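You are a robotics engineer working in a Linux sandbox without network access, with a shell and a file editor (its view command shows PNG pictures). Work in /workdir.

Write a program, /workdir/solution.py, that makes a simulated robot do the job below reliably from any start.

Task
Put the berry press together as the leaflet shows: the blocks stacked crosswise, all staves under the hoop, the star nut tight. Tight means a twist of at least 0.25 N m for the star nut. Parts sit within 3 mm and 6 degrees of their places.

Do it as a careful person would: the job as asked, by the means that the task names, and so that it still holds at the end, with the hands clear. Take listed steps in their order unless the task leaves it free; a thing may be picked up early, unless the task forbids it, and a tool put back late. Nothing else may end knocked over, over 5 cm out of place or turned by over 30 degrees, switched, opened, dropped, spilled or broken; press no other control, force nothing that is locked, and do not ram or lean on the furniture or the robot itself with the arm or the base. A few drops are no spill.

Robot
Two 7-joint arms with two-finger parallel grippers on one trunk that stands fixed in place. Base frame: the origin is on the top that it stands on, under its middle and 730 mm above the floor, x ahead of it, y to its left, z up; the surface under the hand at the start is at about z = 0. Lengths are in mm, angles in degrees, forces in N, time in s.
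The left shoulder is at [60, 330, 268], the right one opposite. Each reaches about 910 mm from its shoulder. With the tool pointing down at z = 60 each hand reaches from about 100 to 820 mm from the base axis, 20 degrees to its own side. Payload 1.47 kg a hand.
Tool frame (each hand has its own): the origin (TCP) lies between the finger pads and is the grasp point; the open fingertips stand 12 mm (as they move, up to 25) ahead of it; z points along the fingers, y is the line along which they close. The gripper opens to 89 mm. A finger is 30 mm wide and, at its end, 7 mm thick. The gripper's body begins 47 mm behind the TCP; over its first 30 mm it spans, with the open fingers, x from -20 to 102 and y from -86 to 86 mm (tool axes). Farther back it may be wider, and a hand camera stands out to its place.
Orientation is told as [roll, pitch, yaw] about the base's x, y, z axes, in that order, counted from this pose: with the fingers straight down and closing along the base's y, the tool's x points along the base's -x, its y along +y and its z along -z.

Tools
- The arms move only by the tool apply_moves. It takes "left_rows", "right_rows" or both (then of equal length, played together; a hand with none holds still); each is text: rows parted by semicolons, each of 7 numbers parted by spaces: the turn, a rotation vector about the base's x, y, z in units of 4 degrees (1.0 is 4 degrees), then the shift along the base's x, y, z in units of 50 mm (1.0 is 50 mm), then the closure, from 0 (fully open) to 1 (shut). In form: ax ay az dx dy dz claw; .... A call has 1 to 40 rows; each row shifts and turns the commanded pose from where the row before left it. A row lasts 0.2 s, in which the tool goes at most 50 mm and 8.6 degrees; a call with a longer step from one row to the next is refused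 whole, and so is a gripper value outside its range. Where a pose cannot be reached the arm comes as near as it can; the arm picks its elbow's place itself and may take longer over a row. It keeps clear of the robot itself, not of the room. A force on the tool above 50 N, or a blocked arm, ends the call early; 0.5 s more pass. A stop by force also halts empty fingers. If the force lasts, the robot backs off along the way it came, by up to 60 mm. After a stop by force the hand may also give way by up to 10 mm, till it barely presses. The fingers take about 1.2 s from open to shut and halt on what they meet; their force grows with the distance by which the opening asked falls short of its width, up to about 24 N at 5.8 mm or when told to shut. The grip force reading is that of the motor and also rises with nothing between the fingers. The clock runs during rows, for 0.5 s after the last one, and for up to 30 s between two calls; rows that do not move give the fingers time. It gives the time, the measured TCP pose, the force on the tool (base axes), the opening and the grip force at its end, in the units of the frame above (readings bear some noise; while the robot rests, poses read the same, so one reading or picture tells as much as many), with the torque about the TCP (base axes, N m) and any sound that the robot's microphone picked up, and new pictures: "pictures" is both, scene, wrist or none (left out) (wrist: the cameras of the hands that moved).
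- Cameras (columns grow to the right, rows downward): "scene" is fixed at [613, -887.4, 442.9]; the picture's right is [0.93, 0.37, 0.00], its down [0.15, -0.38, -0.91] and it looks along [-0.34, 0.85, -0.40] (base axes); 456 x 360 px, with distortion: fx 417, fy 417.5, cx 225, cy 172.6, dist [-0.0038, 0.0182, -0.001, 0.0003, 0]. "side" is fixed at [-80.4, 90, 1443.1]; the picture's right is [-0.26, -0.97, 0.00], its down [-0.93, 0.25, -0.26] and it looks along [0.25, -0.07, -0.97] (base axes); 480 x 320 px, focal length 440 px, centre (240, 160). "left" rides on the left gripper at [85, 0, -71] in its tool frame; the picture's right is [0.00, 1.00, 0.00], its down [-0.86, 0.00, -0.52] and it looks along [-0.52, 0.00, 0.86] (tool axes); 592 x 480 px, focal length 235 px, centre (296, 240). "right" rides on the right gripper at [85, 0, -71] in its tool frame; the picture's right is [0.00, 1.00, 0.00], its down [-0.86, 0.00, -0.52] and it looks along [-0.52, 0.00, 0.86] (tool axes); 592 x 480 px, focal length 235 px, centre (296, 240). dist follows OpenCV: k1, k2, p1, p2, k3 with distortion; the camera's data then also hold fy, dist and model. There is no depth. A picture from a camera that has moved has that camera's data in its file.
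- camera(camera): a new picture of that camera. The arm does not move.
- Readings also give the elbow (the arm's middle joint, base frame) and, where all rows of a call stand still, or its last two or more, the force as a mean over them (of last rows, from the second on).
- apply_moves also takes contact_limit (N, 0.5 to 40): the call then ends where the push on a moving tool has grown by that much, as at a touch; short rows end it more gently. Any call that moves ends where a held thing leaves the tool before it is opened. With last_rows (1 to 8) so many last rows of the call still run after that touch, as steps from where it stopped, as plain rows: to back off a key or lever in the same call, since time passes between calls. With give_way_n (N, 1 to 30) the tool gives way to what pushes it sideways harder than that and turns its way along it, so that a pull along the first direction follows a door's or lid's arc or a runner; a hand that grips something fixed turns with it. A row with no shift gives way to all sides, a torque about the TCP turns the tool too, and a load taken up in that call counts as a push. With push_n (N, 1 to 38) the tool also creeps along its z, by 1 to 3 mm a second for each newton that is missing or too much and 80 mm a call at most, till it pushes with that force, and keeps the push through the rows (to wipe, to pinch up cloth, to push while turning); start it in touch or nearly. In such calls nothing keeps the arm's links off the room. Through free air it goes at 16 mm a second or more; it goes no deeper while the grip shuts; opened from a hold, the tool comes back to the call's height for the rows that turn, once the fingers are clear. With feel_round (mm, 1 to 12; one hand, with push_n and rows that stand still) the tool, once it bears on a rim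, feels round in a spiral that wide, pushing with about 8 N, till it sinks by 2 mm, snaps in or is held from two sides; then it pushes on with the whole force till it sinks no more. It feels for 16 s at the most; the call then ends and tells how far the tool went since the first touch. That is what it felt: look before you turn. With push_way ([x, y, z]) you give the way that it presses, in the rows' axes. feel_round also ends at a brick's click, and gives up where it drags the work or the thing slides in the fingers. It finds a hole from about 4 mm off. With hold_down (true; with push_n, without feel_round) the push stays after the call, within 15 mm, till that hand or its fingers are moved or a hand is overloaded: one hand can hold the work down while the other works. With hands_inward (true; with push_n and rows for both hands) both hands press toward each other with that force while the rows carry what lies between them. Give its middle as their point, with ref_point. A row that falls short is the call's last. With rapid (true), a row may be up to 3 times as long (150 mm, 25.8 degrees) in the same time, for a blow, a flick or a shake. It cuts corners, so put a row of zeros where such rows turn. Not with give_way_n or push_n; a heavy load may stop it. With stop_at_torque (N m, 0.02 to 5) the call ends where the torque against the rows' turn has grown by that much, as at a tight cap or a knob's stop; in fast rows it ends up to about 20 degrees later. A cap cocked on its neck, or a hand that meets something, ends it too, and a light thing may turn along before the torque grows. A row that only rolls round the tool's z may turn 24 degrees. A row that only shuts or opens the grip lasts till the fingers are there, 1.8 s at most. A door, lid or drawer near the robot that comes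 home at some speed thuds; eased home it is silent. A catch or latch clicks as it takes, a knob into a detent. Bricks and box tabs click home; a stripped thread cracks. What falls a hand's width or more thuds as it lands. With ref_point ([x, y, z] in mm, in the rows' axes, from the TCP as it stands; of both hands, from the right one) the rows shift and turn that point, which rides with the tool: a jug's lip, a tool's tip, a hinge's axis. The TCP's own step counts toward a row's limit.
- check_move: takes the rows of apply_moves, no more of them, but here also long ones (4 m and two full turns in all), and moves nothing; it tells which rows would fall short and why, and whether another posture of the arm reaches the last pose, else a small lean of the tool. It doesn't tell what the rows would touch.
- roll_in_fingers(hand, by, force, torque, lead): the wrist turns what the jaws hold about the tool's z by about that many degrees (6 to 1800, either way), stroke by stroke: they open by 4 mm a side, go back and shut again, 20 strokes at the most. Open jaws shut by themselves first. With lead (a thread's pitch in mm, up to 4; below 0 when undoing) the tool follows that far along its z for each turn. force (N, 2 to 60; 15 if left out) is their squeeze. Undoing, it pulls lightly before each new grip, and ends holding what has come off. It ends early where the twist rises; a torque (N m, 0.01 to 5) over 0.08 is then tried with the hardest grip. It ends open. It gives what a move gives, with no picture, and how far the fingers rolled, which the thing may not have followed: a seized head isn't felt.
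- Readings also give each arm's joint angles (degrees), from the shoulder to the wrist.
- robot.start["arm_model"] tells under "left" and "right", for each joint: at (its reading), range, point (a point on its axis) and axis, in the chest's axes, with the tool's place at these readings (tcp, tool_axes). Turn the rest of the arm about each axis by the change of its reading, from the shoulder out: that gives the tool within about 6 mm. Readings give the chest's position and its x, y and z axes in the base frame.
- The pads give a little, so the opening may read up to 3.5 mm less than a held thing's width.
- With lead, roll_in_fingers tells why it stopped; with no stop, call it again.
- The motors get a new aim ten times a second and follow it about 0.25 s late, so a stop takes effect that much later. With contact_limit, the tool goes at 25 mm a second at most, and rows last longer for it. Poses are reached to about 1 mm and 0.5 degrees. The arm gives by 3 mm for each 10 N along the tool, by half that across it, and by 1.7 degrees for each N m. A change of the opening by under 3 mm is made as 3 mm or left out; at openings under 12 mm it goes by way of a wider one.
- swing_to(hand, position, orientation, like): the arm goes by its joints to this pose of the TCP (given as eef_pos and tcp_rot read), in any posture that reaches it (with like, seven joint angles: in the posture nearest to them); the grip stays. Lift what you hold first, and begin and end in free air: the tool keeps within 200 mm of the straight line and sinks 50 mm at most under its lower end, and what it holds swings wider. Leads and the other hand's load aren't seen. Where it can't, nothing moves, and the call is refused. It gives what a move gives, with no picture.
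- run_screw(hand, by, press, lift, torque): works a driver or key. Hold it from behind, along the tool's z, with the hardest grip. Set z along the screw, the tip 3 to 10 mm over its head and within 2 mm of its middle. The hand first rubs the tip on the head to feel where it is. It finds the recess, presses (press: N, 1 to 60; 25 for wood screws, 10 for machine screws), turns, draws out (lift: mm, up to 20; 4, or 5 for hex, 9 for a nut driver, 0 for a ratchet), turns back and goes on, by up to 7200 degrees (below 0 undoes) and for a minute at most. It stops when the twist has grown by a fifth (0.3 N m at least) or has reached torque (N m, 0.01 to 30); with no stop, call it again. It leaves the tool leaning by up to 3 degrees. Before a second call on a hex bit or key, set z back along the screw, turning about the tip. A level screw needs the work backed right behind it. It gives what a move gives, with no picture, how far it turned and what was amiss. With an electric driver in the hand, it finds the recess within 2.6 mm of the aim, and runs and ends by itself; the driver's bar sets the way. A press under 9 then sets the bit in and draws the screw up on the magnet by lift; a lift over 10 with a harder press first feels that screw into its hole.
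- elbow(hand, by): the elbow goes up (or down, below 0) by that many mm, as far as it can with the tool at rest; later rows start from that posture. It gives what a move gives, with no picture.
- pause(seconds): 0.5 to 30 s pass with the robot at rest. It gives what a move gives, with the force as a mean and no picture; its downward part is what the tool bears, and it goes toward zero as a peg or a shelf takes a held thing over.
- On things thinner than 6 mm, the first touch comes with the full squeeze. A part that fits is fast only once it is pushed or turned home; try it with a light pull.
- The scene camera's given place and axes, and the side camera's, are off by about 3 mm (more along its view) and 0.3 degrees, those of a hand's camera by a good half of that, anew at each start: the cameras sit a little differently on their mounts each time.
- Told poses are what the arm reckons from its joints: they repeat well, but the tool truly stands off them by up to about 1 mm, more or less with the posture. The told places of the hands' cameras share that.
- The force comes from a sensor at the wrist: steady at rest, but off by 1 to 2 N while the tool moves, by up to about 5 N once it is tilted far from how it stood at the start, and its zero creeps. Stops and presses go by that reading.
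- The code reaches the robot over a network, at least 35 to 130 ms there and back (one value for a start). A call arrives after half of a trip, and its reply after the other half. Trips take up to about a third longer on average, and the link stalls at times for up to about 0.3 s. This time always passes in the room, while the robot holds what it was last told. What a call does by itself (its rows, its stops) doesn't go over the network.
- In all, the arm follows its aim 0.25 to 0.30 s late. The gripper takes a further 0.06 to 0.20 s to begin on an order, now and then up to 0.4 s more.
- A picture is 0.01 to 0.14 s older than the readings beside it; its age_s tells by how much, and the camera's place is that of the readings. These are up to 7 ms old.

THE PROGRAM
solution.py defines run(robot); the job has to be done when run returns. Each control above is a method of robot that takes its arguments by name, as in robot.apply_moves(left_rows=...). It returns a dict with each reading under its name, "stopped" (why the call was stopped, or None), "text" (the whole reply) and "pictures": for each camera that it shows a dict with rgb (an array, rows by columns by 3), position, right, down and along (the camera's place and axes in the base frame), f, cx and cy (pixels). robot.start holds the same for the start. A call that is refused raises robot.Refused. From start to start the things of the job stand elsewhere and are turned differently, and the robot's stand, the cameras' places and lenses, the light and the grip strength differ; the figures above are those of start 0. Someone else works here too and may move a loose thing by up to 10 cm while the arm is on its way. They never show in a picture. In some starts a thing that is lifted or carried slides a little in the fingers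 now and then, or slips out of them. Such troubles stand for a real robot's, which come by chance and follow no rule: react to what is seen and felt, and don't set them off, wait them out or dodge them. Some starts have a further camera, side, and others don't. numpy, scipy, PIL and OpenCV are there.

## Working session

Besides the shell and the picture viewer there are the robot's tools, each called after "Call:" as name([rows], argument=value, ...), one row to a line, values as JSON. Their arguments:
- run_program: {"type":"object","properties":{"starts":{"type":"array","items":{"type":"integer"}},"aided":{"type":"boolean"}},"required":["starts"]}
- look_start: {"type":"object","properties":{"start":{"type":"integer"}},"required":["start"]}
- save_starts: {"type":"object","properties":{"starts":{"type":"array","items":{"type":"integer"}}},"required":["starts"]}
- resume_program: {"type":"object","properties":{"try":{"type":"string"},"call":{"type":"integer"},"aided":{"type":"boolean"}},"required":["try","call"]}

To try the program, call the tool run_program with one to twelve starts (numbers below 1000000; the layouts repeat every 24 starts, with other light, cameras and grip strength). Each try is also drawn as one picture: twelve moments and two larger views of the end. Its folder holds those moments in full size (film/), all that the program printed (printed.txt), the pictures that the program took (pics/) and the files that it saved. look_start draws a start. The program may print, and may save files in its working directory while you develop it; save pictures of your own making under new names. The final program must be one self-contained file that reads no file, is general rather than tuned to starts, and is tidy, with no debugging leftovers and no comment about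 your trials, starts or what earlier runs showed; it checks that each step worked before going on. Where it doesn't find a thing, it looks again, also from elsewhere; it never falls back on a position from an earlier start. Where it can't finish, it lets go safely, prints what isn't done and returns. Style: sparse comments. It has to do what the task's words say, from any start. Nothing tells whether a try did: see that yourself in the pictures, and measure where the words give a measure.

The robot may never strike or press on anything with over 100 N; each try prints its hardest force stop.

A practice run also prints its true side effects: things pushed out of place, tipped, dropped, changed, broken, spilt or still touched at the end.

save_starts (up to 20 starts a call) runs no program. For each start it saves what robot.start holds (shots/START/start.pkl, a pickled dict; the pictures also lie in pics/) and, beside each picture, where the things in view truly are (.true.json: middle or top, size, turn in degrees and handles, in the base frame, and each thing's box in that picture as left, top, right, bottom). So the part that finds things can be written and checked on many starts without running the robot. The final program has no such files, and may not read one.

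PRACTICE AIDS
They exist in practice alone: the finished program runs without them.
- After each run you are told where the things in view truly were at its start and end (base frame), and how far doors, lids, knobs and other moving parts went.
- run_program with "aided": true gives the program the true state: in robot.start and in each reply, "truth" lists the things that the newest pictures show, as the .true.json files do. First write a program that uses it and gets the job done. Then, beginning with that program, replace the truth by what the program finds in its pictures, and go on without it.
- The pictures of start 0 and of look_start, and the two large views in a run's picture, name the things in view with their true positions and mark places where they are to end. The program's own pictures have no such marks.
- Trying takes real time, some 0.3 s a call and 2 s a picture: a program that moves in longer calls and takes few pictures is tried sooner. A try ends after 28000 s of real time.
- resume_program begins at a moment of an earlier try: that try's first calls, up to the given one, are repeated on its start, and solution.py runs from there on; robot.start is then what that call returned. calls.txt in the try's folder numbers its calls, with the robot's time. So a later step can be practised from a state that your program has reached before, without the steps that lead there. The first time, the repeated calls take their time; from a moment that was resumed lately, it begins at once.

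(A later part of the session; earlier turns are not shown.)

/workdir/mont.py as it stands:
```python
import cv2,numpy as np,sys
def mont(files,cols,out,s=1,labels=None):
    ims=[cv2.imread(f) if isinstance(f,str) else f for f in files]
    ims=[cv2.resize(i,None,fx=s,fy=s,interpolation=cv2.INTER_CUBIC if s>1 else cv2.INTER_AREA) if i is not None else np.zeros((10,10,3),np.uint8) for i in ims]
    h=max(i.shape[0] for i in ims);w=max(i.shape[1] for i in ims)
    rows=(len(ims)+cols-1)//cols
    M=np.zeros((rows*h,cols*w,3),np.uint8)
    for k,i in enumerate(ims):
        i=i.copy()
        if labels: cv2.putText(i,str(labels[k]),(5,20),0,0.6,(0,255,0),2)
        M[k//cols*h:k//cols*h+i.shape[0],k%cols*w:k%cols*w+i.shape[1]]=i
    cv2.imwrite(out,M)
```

```bash
cd /workdir; ./lg 024_start1 290 400 | head -70
```

```text
 290     0  399 PLAN staves 0.0s stave (493.8 -50.5 57.8) y4.0 t180.0 sc0.75L right final to (359.1 -134.9 91.2) gap 30.0 11.7 cost 0.5 0.0 0.5 w 12 op 34 24 tilt 0 0
 291   504  403 TROUBLE the right hand did not get through
 291   504  404 PLAN staves 0.1s stave (493.8 -50.5 57.8) y-176.0 t0.0 sc0.75L left final to (391.1 -36.4 91.2) gap 30.0 11.6 cost 0.7 0.0 0.6 w 12 op 34 24 tilt 0 0
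 298   517  415    refine stave (494.3 -50.7 57.8) y-178.4 t0.0 sc0.54L moved (0.5 -0.2 -0.0) 2.4 ERR(0.3 0.3 -0.2) true y4.0 t0 
 304   527  426    load stave (390.9 -36.3 219.0) y126.3 t0.2 sc0.48L in hand (0.1 -0.1 0.1) (-0.0 -0.0 -0.1) ERR(0.9 -0.3 0.0) true y-54.0 t0
 306   532  432    load stave (392.1 -37.3 107.3) y125.9 t0.2 sc0.47L in hand (-0.1 -0.0 0.0) (0.0 0.0 -0.0) ERR(0.1 -0.3 -0.7) true y-54.0 t0
 308   538  441   LOWER  calls 1 height -0.5 side (0.0 0.0)
 311   541  448    refine stave (392.5 -38.6 86.1) y126.9 t0.2 sc0.42L moved (0.3 -0.6 -0.0) 0.9 ERR(0.5 -1.6 0.1) true y-54.0 t0 True
 311   541  448   CHECK stave (392.5 -38.6 86.1) y126.9 t0.2 sc0.42L seated (1.1 1.0) ERR(0.5 -1.6 0.1) true y-54.0 t0 
 311   541  448 PLAN staves 0.0s stave (540.2 348.0 49.9) y-173.1 t180.0 sc0.76L left final to (360.0 -14.3 91.2) gap 30.0 7.4 cost 0.1 0.0 0.7 w 12 op 34 24 tilt 0 0
 316   549  453    refine stave (540.8 348.2 49.9) y-173.2 t0.0 sc0.57L moved (0.6 0.2 -0.0) 0.1 ERR(0.8 0.2 -0.1) true y7.0 t0 
 322   558  460    load stave (359.2 -15.6 218.0) y162.0 t0.3 sc0.43L in hand (0.3 -0.5 0.1) (-0.0 -0.1 -0.4) ERR(0.2 -0.6 -1.0) true y-18.0 t0
 324   564  466    load stave (360.0 -14.0 107.4) y161.9 t0.0 sc0.39L in hand (-0.1 0.2 0.0) (-0.0 0.0 0.2) ERR(1.0 0.0 -0.6) true y-18.0 t0
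 326   570  477   LOWER  calls 1 height -0.1 side (0.0 0.0)
 329   573  486    refine stave (360.7 -14.6 86.0) y160.9 t0.2 sc0.43L moved (0.5 -0.4 -0.0) 1.2 ERR(1.7 -0.6 -0.0) true y-18.0 t0 True
 329   573  486   CHECK stave (360.7 -14.6 86.0) y160.9 t0.2 sc0.43L seated (1.0 1.2) ERR(1.7 -0.6 -0.0) true y-18.0 t0 
 329   573  486 PLAN staves 0.1s stave (541.8 208.2 49.9) y-1.6 t180.0 sc0.75L left final to (288.5 -112.6 91.2) gap 30.0 11.6 cost 0.2 0.0 0.7 w 12 op 34 24 tilt 0 0
 334   582  491    refine stave (542.4 208.4 49.9) y-179.9 t0.0 sc0.50L moved (0.7 0.2 0.0) 1.8 ERR(0.4 0.4 -0.1) true y178.0 t0 
 340   592  500    load stave (289.4 -111.9 218.2) y126.4 t0.3 sc0.48L in hand (-0.1 -0.1 0.0) (0.0 -0.1 -0.1) ERR(0.4 -0.9 0.2) true y126.0 t0
 342   598  507    load stave (287.8 -112.3 106.9) y125.8 t0.3 sc0.41L in hand (0.1 0.1 0.0) (-0.0 -0.1 0.1) ERR(0.8 -0.3 -0.1) true y126.0 t0
 344   604  518   LOWER  calls 1 height 0.3 side (0.0 0.0)
 347   607  525    refine stave (288.9 -112.6 85.8) y125.3 t0.1 sc0.43L moved (-0.1 0.6 -0.0) 0.7 ERR(-0.1 -0.6 -0.2) true y126.0 t0 True
 347   607  525   CHECK stave (288.9 -112.6 85.8) y125.3 t0.1 sc0.43L seated (0.8 0.7) ERR(-0.1 -0.6 -0.2) true y126.0 t0 
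 347   607  525 PLAN staves 0.2s stave (507.7 -368.2 57.9) y47.3 t0.0 sc0.73L right final to (359.8 -135.7 91.2) gap 15.9 11.7 cost 0.3 0.0 0.4 w 12 op 34 24 tilt 0 0
 353   619  533    refine stave (508.2 -367.4 57.9) y-132.0 t0.0 sc0.59L moved (0.5 0.7 0.0) 0.8 ERR(0.2 1.6 -0.1) true y46.0 t0 
 359   629  543    load stave (359.3 -134.9 217.6) y-162.1 t0.2 sc0.45L in hand (-0.1 -0.1 -0.0) (0.0 0.0 -0.1) ERR(1.3 1.1 -0.4) true y18.0 t0
 361   634  549    load stave (359.4 -135.2 107.0) y-161.8 t0.2 sc0.52L in hand (-0.4 -0.4 -0.1) (0.0 0.0 -0.3) ERR(0.4 0.8 0.0) true y18.0 t0
 362   639  559   LOWER  calls 1 height -0.5 side (0.0 0.0)
 365   642  569    refine stave (359.9 -134.6 86.2) y-165.2 t0.1 sc0.43L moved (0.1 0.3 0.0) 3.1 ERR(0.9 1.4 0.2) true y18.0 t0 True
 365   642  569   CHECK stave (359.9 -134.6 86.2) y-165.2 t0.1 sc0.43L seated (0.9 3.1) ERR(0.9 1.4 0.2) true y18.0 t0 
 365   642  569 PLAN staves 0.1s stave (469.8 -396.3 58.0) y90.4 t0.0 sc0.74L right final to (391.3 -112.1 91.2) gap 30.0 5.9 cost 0.5 0.0 0.8 w 12 op 34 24 tilt 0 0
 370   650  574    refine stave (469.4 -396.7 58.0) y90.9 t0.0 sc0.56L moved (-0.4 -0.4 -0.0) 0.5  
 376   661  587    load stave (391.5 -111.1 217.5) y-126.2 t0.1 sc0.49L in hand (0.7 -0.0 0.1) (0.0 -0.1 -0.0) 
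 378   666  592    load stave (391.4 -111.1 103.6) y-126.2 t0.1 sc0.47L in hand (0.3 -0.1 4.3) (0.0 -0.0 -0.1) 
 380   667  593    load stave (391.6 -112.1 107.0) y-125.6 t0.4 sc0.53L in hand (-0.0 -0.1 -0.0) (-0.0 0.1 -0.1) 
 382   673  603   LOWER  calls 1 height -0.7 side (0.0 0.0)
 385   676  607    refine stave (391.7 -110.2 86.2) y-129.0 t0.2 sc0.47L moved (0.1 1.1 0.0) 3.1  True
 385   676  607   CHECK stave (391.7 -110.2 86.2) y-129.0 t0.2 sc0.47L seated (1.6 3.1)  
 385   676  607 PLAN staves 0.1s stave (464.0 -182.0 57.9) y118.7 t0.0 sc0.71L right final to (287.7 -36.6 91.2) gap 17.5 11.6 cost 0.7 0.0 0.6 w 12 op 34 24 tilt 0 0
 390   684  613    refine stave (463.6 -181.1 57.9) y119.8 t0.0 sc0.60L moved (-0.4 0.8 -0.0) 1.2 ERR(-0.4 0.9 -0.1) true y119.0 t0 
 396   695  624    load stave (287.8 -36.0 215.6) y-125.8 t0.2 sc0.44L in hand (0.1 -0.1 3.0) (-0.0 0.1 -0.0) ERR(-1.2 -1.0 -2.4) true y-126.0 t0
 398   700  630    load stave (287.9 -37.0 107.3) y-125.9 t0.3 sc0.50L in hand (-0.1 -0.1 -0.1) (-0.0 0.2 -0.1) ERR(-1.1 -1.0 -2.7) true y-126.0 t0
```

```bash
cd /workdir; ./lg 024_start1 399 560 | cut -c1-170 | head -90
```

```text
 411   721  670   LOWER  calls 12 height -2.8 side (-0.8 -1.3)
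 414   724  679    refine stave (287.0 -36.8 85.9) y-127.7 t0.1 sc0.43 moved (-0.4 0.4 0.0) 1.7 ERR(-1.0 0.2 -0.1) true y-126.0 t0 
 430   746  695 AUDIT 5
 430   746  695    refine strainer (339.5 -75.3 45.7) y-0.1 t0.0 sc0.45 moved (-0.5 -1.2 0.0) 0.0 ERR(0.5 -0.3 -0.3) true y-98.0 t0 
 430   746  695    refine thrust disc (340.9 -73.7 112.3) y-0.1 t0.0 sc0.70L moved (0.9 0.5 -0.3) 0.0 ERR(-0.1 0.3 -0.7) true y-15.0 t0 True
 430   746  695    refine half plate (365.7 -74.7 47.6) y-89.9 t0.0 sc0.56L moved (-0.1 -0.6 -0.0) 0.2 ERR(-0.3 -0.7 -0.4) true y-89.0 t0 True
 430   746  695    refine half plate (312.9 -76.2 47.6) y90.8 t0.0 sc0.53L moved (-1.3 -1.7 0.0) 0.9 ERR(-2.1 -1.2 -0.4) true y91.0 t0 True
 430   746  695    refine block (361.3 -74.0 94.6) y90.6 t0.0 sc0.50L moved (0.3 0.1 -0.0) 0.8 ERR(0.3 1.0 -0.4) true y91.0 t0 True
 430   746  695    refine block (319.3 -74.3 94.6) y90.2 t0.0 sc0.49L moved (0.3 -0.2 -0.0) 0.4 ERR(-0.7 0.7 -0.4) true y-90.0 t0 True
 430   746  695    refine stave (391.5 -36.9 86.0) y125.5 t0.2 sc0.58L moved (-0.9 0.8 -0.1) 1.3 ERR(0.5 0.1 -0.0) true y-54.0 t0 True
 430   746  695    refine stave (359.3 -13.7 85.9) y162.0 t0.2 sc0.47L moved (-1.4 0.2 -0.1) 1.4 ERR(0.3 0.3 -0.1) true y-18.0 t0 True
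 430   746  695    refine stave (288.9 -111.7 85.8) y125.3 t0.1 sc0.65L moved (0.1 0.1 -0.0) 0.1 ERR(-0.1 0.3 -0.2) true y126.0 t0 True
 430   746  695    refine stave (391.4 -111.1 86.1) y-125.8 t0.2 sc0.59L moved (-0.6 -0.8 -0.1) 3.4  True
 430   746  695    refine stave (359.0 -134.8 86.1) y-163.1 t0.1 sc0.58L moved (-1.2 -0.5 -0.1) 2.2 ERR(0.0 1.2 0.1) true y18.0 t0 True
 430   746  695    refine stave (288.0 -36.3 85.8) y-126.7 t0.1 sc0.49L moved (1.1 0.5 -0.1) 1.0 ERR(0.0 0.7 -0.2) true y-126.0 t0 True
 430   746  695      strainer (340.1 -76.6 57.7) y-0.2 t0.9 sc0.69 LOOSE ERR(1.1 -1.6 11.7) true y-98.0 t0 
 430   746  695      thrust disc (340.9 -73.7 112.3) y-0.1 t0.0 sc0.70L LOOSE ERR(-0.1 0.3 -0.7) true y-15.0 t0 
 430   746  695      half plate (365.7 -74.7 47.6) y-89.9 t0.0 sc0.56L LOOSE ERR(-0.3 -0.7 -0.4) true y-89.0 t0 
 430   746  695      half plate (312.9 -76.2 47.6) y90.8 t0.0 sc0.53L LOOSE ERR(-2.1 -1.2 -0.4) true y91.0 t0 
 430   746  695      block (339.9 -95.1 68.6) y-0.1 t0.0 sc0.49L LOOSE ERR(-0.1 0.9 -0.4) true y180.0 t0 
 430   746  695      block (340.0 -53.1 68.6) y-0.1 t0.0 sc0.53L LOOSE ERR(0.0 0.9 -0.4) true y0.0 t0 
 430   746  695      block (361.3 -74.0 94.6) y90.6 t0.0 sc0.50L LOOSE ERR(0.3 1.0 -0.4) true y91.0 t0 
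 430   746  695      block (319.3 -74.3 94.6) y90.2 t0.0 sc0.49L LOOSE ERR(-0.7 0.7 -0.4) true y-90.0 t0 
 430   746  695      stave (391.5 -36.9 86.0) y125.5 t0.2 sc0.58L LOOSE ERR(0.5 0.1 -0.0) true y-54.0 t0 
 430   746  695      stave (359.3 -13.7 85.9) y162.0 t0.2 sc0.47L LOOSE ERR(0.3 0.3 -0.1) true y-18.0 t0 
 430   746  695      stave (288.9 -111.7 85.8) y125.3 t0.1 sc0.65L LOOSE ERR(-0.1 0.3 -0.2) true y126.0 t0 
 430   746  695      stave (391.4 -111.1 86.1) y-125.8 t0.2 sc0.59L LOOSE  
 430   746  695      stave (359.0 -134.8 86.1) y-163.1 t0.1 sc0.58L LOOSE ERR(0.0 1.2 0.1) true y18.0 t0 
 430   746  695      stave (288.0 -36.3 85.8) y-126.7 t0.1 sc0.49L LOOSE ERR(0.0 0.7 -0.2) true y-126.0 t0 
 430   746  695   CHECK stave (288.0 -36.3 85.8) y-126.7 t0.1 sc0.49L NOT SEATED (0.5 0.6) ERR(0.0 0.7 -0.2) true y-126.0 t0 
 430   746  697 PLAN strainer 2.4s thrust disc (340.9 -73.7 112.3) y-0.1 t0.0 sc0.70L right ASIDE to (305.1 115.1 8.1) gap 3.9 28.5 cost 14.6 3.0 2.6 w 58 op 80 70 tilt 2
 433   756  703   GONE ['block (361.3 -74.0 94.6) y90.6 t0.0 sc0.50L']
 433   756  703 TROUBLE could not make out or take hold of: block
 433   756  703 FIND [array([361.25, -74.05,  94.56])]
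 472   796  732 AUDIT 5
 472   796  732    refine thrust disc (340.8 -73.7 112.2) y-15.1 t0.0 sc0.70L moved (-0.1 -0.0 -0.2) 0.0 ERR(-0.2 0.3 -0.8) true y-15.0 t0 True
 472   796  732    refine half plate (312.1 -75.7 47.6) y89.6 t0.0 sc0.55L moved (-0.7 -0.0 0.0) 1.2 ERR(-2.9 -0.7 -0.4) true y91.0 t0 True
 472   796  732    refine block (361.1 -74.1 94.5) y90.5 t0.0 sc0.47L moved (-0.2 -0.0 -0.0) 0.1 ERR(0.1 0.9 -0.5) true y91.0 t0 True
 472   796  732    refine block (319.4 -74.4 94.6) y90.2 t0.0 sc0.43L moved (0.1 -0.2 -0.0) 0.1 ERR(-0.6 0.6 -0.4) true y-90.0 t0 True
 472   796  732    refine stave (391.3 -36.9 85.9) y125.5 t0.2 sc0.53L moved (-0.2 -0.0 -0.1) 0.0 ERR(0.3 0.1 -0.1) true y-54.0 t0 True
 472   796  732    refine stave (359.1 -13.7 85.8) y162.3 t0.2 sc0.47L moved (-0.2 0.0 -0.1) 0.3 ERR(0.1 0.3 -0.2) true y-18.0 t0 True
 472   796  732    refine stave (288.9 -111.7 85.7) y124.5 t0.1 sc0.62L moved (0.1 -0.0 -0.0) 0.8 ERR(-0.1 0.3 -0.3) true y126.0 t0 True
 472   796  732    refine stave (391.3 -111.1 86.1) y-125.6 t0.2 sc0.61L moved (-0.1 -0.0 -0.1) 0.2  True
 472   796  732    refine stave (359.1 -134.8 86.0) y-162.8 t0.1 sc0.58L moved (0.0 -0.0 -0.1) 0.3 ERR(0.1 1.2 0.0) true y18.0 t0 True
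 472   796  732    refine stave (287.9 -36.3 85.7) y-127.4 t0.1 sc0.48L moved (-0.2 0.0 -0.1) 0.8 ERR(-0.1 0.7 -0.3) true y-126.0 t0 True
 472   796  732      strainer (339.0 -76.8 62.8) y-0.2 t5.6 sc0.65 LOOSE ERR(-0.0 -1.8 16.8) true y-98.0 t0 
 472   796  732      thrust disc (340.8 -73.7 112.2) y-15.1 t0.0 sc0.70L LOOSE ERR(-0.2 0.3 -0.8) true y-15.0 t0 
 472   796  732      half plate (365.7 -74.7 47.6) y-89.9 t0.0 sc0.56L LOOSE ERR(-0.3 -0.7 -0.4) true y-89.0 t0 
 472   796  732      half plate (312.1 -75.7 47.6) y89.6 t0.0 sc0.55L LOOSE ERR(-2.9 -0.7 -0.4) true y91.0 t0 
 472   796  732      block (339.9 -95.1 68.6) y-0.1 t0.0 sc0.49L LOOSE ERR(-0.1 0.9 -0.4) true y180.0 t0 
 472   796  732      block (340.0 -53.1 68.6) y-0.1 t0.0 sc0.53L LOOSE ERR(0.0 0.9 -0.4) true y0.0 t0 
 472   796  732      block (361.1 -74.1 94.5) y90.5 t0.0 sc0.47L LOOSE ERR(0.1 0.9 -0.5) true y91.0 t0 
 472   796  732      block (319.4 -74.4 94.6) y90.2 t0.0 sc0.43L LOOSE ERR(-0.6 0.6 -0.4) true y-90.0 t0 
 472   796  732      stave (391.3 -36.9 85.9) y125.5 t0.2 sc0.53L LOOSE ERR(0.3 0.1 -0.1) true y-54.0 t0 
 472   796  732      stave (359.1 -13.7 85.8) y162.3 t0.2 sc0.47L LOOSE ERR(0.1 0.3 -0.2) true y-18.0 t0 
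 472   796  732      stave (288.9 -111.7 85.7) y124.5 t0.1 sc0.62L LOOSE ERR(-0.1 0.3 -0.3) true y126.0 t0 
 472   796  732      stave (391.3 -111.1 86.1) y-125.6 t0.2 sc0.61L LOOSE  
 472   796  732      stave (359.1 -134.8 86.0) y-162.8 t0.1 sc0.58L LOOSE ERR(0.1 1.2 0.0) true y18.0 t0 
 472   796  732      stave (287.9 -36.3 85.7) y-127.4 t0.1 sc0.48L LOOSE ERR(-0.1 0.7 -0.3) true y-126.0 t0 
 472   796  732 SURVEY  ['(0.9 -0.8 0.8 -0.1 -1.7 1.2)', '(0.4 1.5 -3.2 1.0 -2.4 1.2)'] missing []
 472   796  735 PLAN strainer 2.4s thrust disc (340.8 -73.7 112.2) y-15.1 t0.0 sc0.70L right ASIDE to (305.1 115.1 8.1) gap 3.8 28.5 cost 15.0 3.0 2.6 w 58 op 80 70 tilt 
 477   806  741    refine thrust disc (340.4 -74.0 112.2) y-15.1 t0.0 sc0.73L moved (-0.4 -0.3 0.0) 0.0 ERR(-0.6 -0.0 -0.8) true y-15.0 t0 
 483   815  752    load thrust disc (305.1 115.8 174.3) y-60.0 t0.2 sc0.61L in hand (0.5 0.1 -0.0) (0.0 -0.1 0.0) ERR(0.1 0.8 -0.7) true y-59.0 t0
 485   822  759    load thrust disc (305.3 114.8 25.1) y-59.9 t0.3 sc0.57L in hand (0.1 -0.3 -0.2) (-0.0 -0.1 -0.0) ERR(-0.7 0.8 -0.9) true y-59.0 t0
 486   826  763   LOWER  calls 1 height -0.5 side (0.0 0.0)
 489   829  765    refine thrust disc (304.3 115.6 13.1) y-60.0 t0.0 sc0.71L moved (0.1 0.4 0.0) 0.0 ERR(-0.7 0.6 0.1) true y-59.0 t0 True
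 489   829  765   CHECK thrust disc (304.3 115.6 13.1) y-60.0 t0.0 sc0.71L aside  ERR(-0.7 0.6 0.1) true y-59.0 t0 
 489   829  856 PLAN strainer 90.6s stave (391.3 -111.1 86.1) y-125.6 t0.2 sc0.61L left ASIDE to (225.0 -284.8 57.9) gap 7.1 13.0 cost 5.2 0.0 0.9 w 12 op 34 24 tilt 0 0
 494   868  876   GONE ['block (339.9 -95.1 68.6) y-0.1 t0.0 sc0.49L', 'stave (359.1 -13.7 85.8) y162.3 t0.2 sc0.47L', 'stave (287.9 -36.3 85.7) y-127.4 t0.1 sc0.48L']
 494   868  876 TROUBLE could not make out or take hold of: block, stave, stave
 494   868  876 FIND [array([339.93, -95.14,  68.6 ]), array([359.12, -13.68,  85.78]), array([287.88, -36.28,  85.72])]
 535   906  902 AUDIT 5
 535   906  902    refine half plate (365.5 -74.2 47.6) y-88.6 t0.0 sc0.53L moved (-0.2 -0.0 0.0) 1.3 ERR(-0.5 -0.2 -0.4) true y-89.0 t0 True
 535   906  902    refine half plate (312.0 -75.1 47.6) y88.5 t0.0 sc0.56L moved (-0.1 0.1 0.0) 1.1 ERR(-3.0 -0.1 -0.4) true y91.0 t0 True
 535   906  902    refine block (360.8 -74.0 94.5) y90.4 t0.0 sc0.69L moved (-0.3 0.0 0.0) 0.1 ERR(-0.2 1.0 -0.5) true y91.0 t0 True
 535   906  902    refine block (319.3 -74.4 94.6) y90.2 t0.0 sc0.65L moved (-0.1 0.0 0.0) 0.0 ERR(-0.7 0.6 -0.4) true y-90.0 t0 True
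 535   906  902    refine stave (391.2 -36.8 85.8) y125.0 t0.2 sc0.58L moved (-0.1 0.1 -0.1) 0.5 ERR(0.2 0.2 -0.2) true y-54.0 t0 True
 535   906  902    refine stave (359.0 -13.6 85.7) y162.3 t0.2 sc0.51L moved (-0.1 0.1 -0.1) 0.0 ERR(-0.0 0.4 -0.3) true y-18.0 t0 True
 535   906  902    refine stave (288.9 -111.5 85.7) y125.1 t0.1 sc0.61L moved (-0.1 0.2 -0.0) 0.7 ERR(-0.1 0.5 -0.3) true y126.0 t0 True
 535   906  903    refine stave (391.2 -111.0 86.0) y54.0 t0.2 sc0.61L moved (-0.1 0.1 -0.1) 0.3  True
 535   906  903    refine stave (359.0 -134.8 85.9) y-162.7 t0.1 sc0.60L moved (-0.1 0.1 -0.1) 0.1 ERR(0.0 1.2 -0.1) true y18.0 t0 True
 535   906  903    refine stave (287.8 -36.2 85.6) y-126.8 t0.1 sc0.53L moved (-0.1 0.1 -0.1) 0.6 ERR(-0.2 0.8 -0.4) true y-126.0 t0 True
 535   906  903      strainer (339.1 -75.9 63.6) y-0.2 t4.2 sc0.53 LOOSE ERR(0.1 -0.9 17.6) true y-98.0 t0 
 535   906  903      half plate (365.5 -74.2 47.6) y-88.6 t0.0 sc0.53L LOOSE ERR(-0.5 -0.2 -0.4) true y-89.0 t0 
 535   906  903      half plate (312.0 -75.1 47.6) y88.5 t0.0 sc0.56L LOOSE ERR(-3.0 -0.1 -0.4) true y91.0 t0 
 535   906  903      block (339.9 -95.1 68.6) y-0.1 t0.0 sc0.49L LOOSE ERR(-0.1 0.9 -0.4) true y180.0 t0 
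 535   906  903      block (340.0 -53.1 68.6) y-0.1 t0.0 sc0.53L LOOSE ERR(0.0 0.9 -0.4) true y0.0 t0 
 535   906  903      block (360.8 -74.0 94.5) y90.4 t0.0 sc0.69L LOOSE ERR(-0.2 1.0 -0.5) true y91.0 t0 
 535   906  903      block (319.3 -74.4 94.6) y90.2 t0.0 sc0.65L LOOSE ERR(-0.7 0.6 -0.4) true y-90.0 t0 
 535   906  903      stave (391.2 -36.8 85.8) y125.0 t0.2 sc0.58L LOOSE ERR(0.2 0.2 -0.2) true y-54.0 t0 
```

```bash
cd /workdir; ./lg 024_start1 388 414 all | cut -c1-170; ./lg 024_start1 300 385 all | grep "press moved"; python -c "
from mont import mont
import cv2
r='runs/024_start1/ov/'
mont([cv2.imread(r+f)[150:650,350:850] for f in ['0376_load.jpg','0378_load.jpg','0380_load.jpg','0396_load.jpg','0398_load.jpg','0414_refine.jpg']],3,'v/a.png',1)
"
```

```text
 389   684  612       . apply r (463.5 -181.8 161.0) (0.0 -0.2 118.8) F (0.1 0.4 -0.4) op 34.0 j7 81 
 390   684  613    refine stave (463.6 -181.1 57.9) y119.8 t0.0 sc0.60L moved (-0.4 0.8 -0.0) 1.2 ERR(-0.4 0.9 -0.1) true y119.0 t0 
 391   688  614       . apply r (463.8 -180.9 111.1) (0.0 -0.2 119.8) F (0.0 0.3 -0.1) op 34.0 j7 80 
 392   689  617       . apply r (463.7 -180.9 111.1) (0.0 -0.2 119.8) F (-0.1 0.5 -0.2) op 11.8 j7 80 
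 393   692  621       . apply r (463.6 -181.4 271.5) (0.0 -0.2 119.8) F (-0.1 0.3 -0.5) op 11.8 j7 80 
 394   695  624       . swing r (287.7 -36.3 271.8) (0.0 -0.1 -125.9) F (0.1 0.5 -0.7) op 11.8 j7 -3 
 396   695  624    load stave (287.8 -36.0 215.6) y-125.8 t0.2 sc0.44L in hand (0.1 -0.1 3.0) (-0.0 0.1 -0.0) ERR(-1.2 -1.0 -2.4) true y-126.0 t0
 396   695  624    press moved (-0.2 -0.1 0.0) 0.12 (339.4 -74.3 8.0 -0.1 0.1 -0.1)
 397   700  629       . apply r (287.9 -37.2 163.4) (0.0 -0.1 -126.1) F (0.2 0.6 -0.4) op 11.8 j7 -3 
 398   700  630    load stave (287.9 -37.0 107.3) y-125.9 t0.3 sc0.50L in hand (-0.1 -0.1 -0.1) (-0.0 0.2 -0.1) ERR(-1.1 -1.0 -2.7) true y-126.0 t0
 398   700  630    press moved (0.4 -0.2 0.0) 0.01 (339.7 -74.5 7.8 -0.1 -0.0 -0.1)
 399   701  631       . apply r (288.6 -35.7 163.5) (0.2 -0.7 -126.1) F (0.1 0.6 -0.5) op 11.8 j7 -2 
 400   704  635       . apply r (288.3 -35.4 155.1) (0.2 -0.7 -126.1) F (0.2 0.4 0.1) op 11.8 j7 -2 stopped in row 9 (right hand): TOUCH
 401   705  638       . apply r (288.4 -35.4 155.1) (0.2 -0.7 -126.1) F (0.2 0.3 0.2) op 11.8 j7 -2 stopped in row 3 (right hand): TOUCH
 402   706  640       . apply r (289.5 -36.1 158.0) (0.2 -0.7 -126.1) F (0.2 0.6 -0.6) op 11.8 j7 -2 
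 403   708  643       . apply r (290.0 -35.5 155.2) (0.2 -0.7 -126.1) F (0.0 0.4 0.3) op 11.8 j7 -2 stopped in row 5 (right hand): TOUCH
 404   709  645       . apply r (289.1 -34.7 157.7) (0.2 -0.8 -126.1) F (0.2 0.5 -0.5) op 11.8 j7 -2 
 405   710  649       . apply r (289.3 -34.6 155.2) (0.2 -0.7 -126.1) F (0.0 0.4 0.2) op 11.8 j7 -2 stopped in row 5 (right hand): TOUCH
 406   712  650       . apply r (287.4 -34.3 157.9) (0.2 -0.8 -126.1) F (0.0 0.4 -0.6) op 11.8 j7 -2 
 407   713  654       . apply r (287.8 -34.3 155.1) (0.2 -0.7 -126.1) F (0.0 0.5 0.2) op 11.8 j7 -2 stopped in row 5 (right hand): TOUCH
 408   714  656       . apply r (287.1 -36.0 158.0) (0.2 -0.7 -126.1) F (-0.1 0.4 -0.4) op 11.8 j7 -2 
 409   716  659       . apply r (287.4 -36.3 153.6) (0.3 -0.8 -126.1) F (0.3 0.1 0.0) op 11.8 j7 -2 stopped in row 6 (right hand): TOUCH
 410   717  661       . apply r (287.6 -36.7 156.6) (0.2 -0.8 -126.1) F (0.0 0.4 -0.6) op 11.8 j7 -2 
 411   721  670       . apply r (287.6 -36.9 139.2) (0.2 -0.7 -126.1) F (0.1 0.4 0.1) op 11.8 j7 -2 stopped in row 16 (right hand): TOUCH
 411   721  670   LOWER  calls 12 height -2.8 side (-0.8 -1.3)
 412   722  674       . apply r (287.6 -36.9 139.1) (0.2 -0.7 -126.1) F (0.0 0.6 -0.4) op 24.1 j7 -2 
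 413   724  679       . apply r (287.4 -37.4 189.6) (0.2 -0.7 -126.1) F (0.0 0.8 0.0) op 24.1 j7 -3 
 414   724  679    refine stave (287.0 -36.8 85.9) y-127.7 t0.1 sc0.43 moved (-0.4 0.4 0.0) 1.7 ERR(-1.0 0.2 -0.1) true y-126.0 t0 
 304   527  426    press moved (0.5 -0.8 0.0) 0.04 (339.8 -74.8 8.1 -0.0 0.1 -0.0)
 306   532  432    press moved (0.1 -0.0 0.0) 0.05 (339.9 -74.9 8.1 -0.0 0.2 -0.1)
 311   541  448    press moved (0.2 -0.3 0.0) 0.03 (340.1 -75.2 8.2 0.0 0.2 -0.1)
 322   558  460    press moved (-0.2 0.2 0.0) 0.14 (339.9 -74.9 8.2 -0.0 0.1 0.0)
 324   564  466    press moved (0.2 0.0 0.0) 0.08 (340.1 -74.9 7.9 -0.1 0.1 0.1)
 329   573  486    press moved (0.1 -0.0 0.0) 0.02 (340.2 -74.9 8.0 -0.1 0.1 0.1)
 340   592  500    press moved (-0.4 -0.0 0.0) 0.08 (339.8 -74.9 8.0 0.1 0.1 -0.0)
 342   598  507    press moved (0.4 0.2 0.0) 0.03 (340.2 -74.8 7.6 0.1 0.0 -0.0)
 347   607  525    press moved (-0.2 -0.1 0.0) 0.02 (340.0 -74.8 7.9 0.1 0.0 -0.0)
 359   629  543    press moved (-0.5 0.7 0.0) 0.01 (339.5 -74.1 8.2 0.0 0.1 0.0)
 361   634  549    press moved (0.1 0.0 0.0) 0.05 (339.6 -74.1 8.1 0.1 0.1 -0.1)
 365   642  569    press moved (-0.1 -0.3 0.0) 0.02 (339.6 -74.5 8.1 0.0 0.2 -0.0)
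 376   661  587    press moved (-0.3 0.2 0.0) 0.02 (339.3 -74.3 8.2 -0.1 0.1 -0.0)
 378   666  592    press moved (0.4 0.1 0.0) 0.07 (339.7 -74.2 7.9 -0.0 0.2 0.1)
 380   667  593    press moved (-0.3 -0.0 0.0) 0.03 (339.3 -74.2 8.2 -0.0 0.2 0.0)
 385   676  607    press moved (0.2 -0.0 0.0) 0.01 (339.5 -74.2 8.2 -0.0 0.2 0.0)
```

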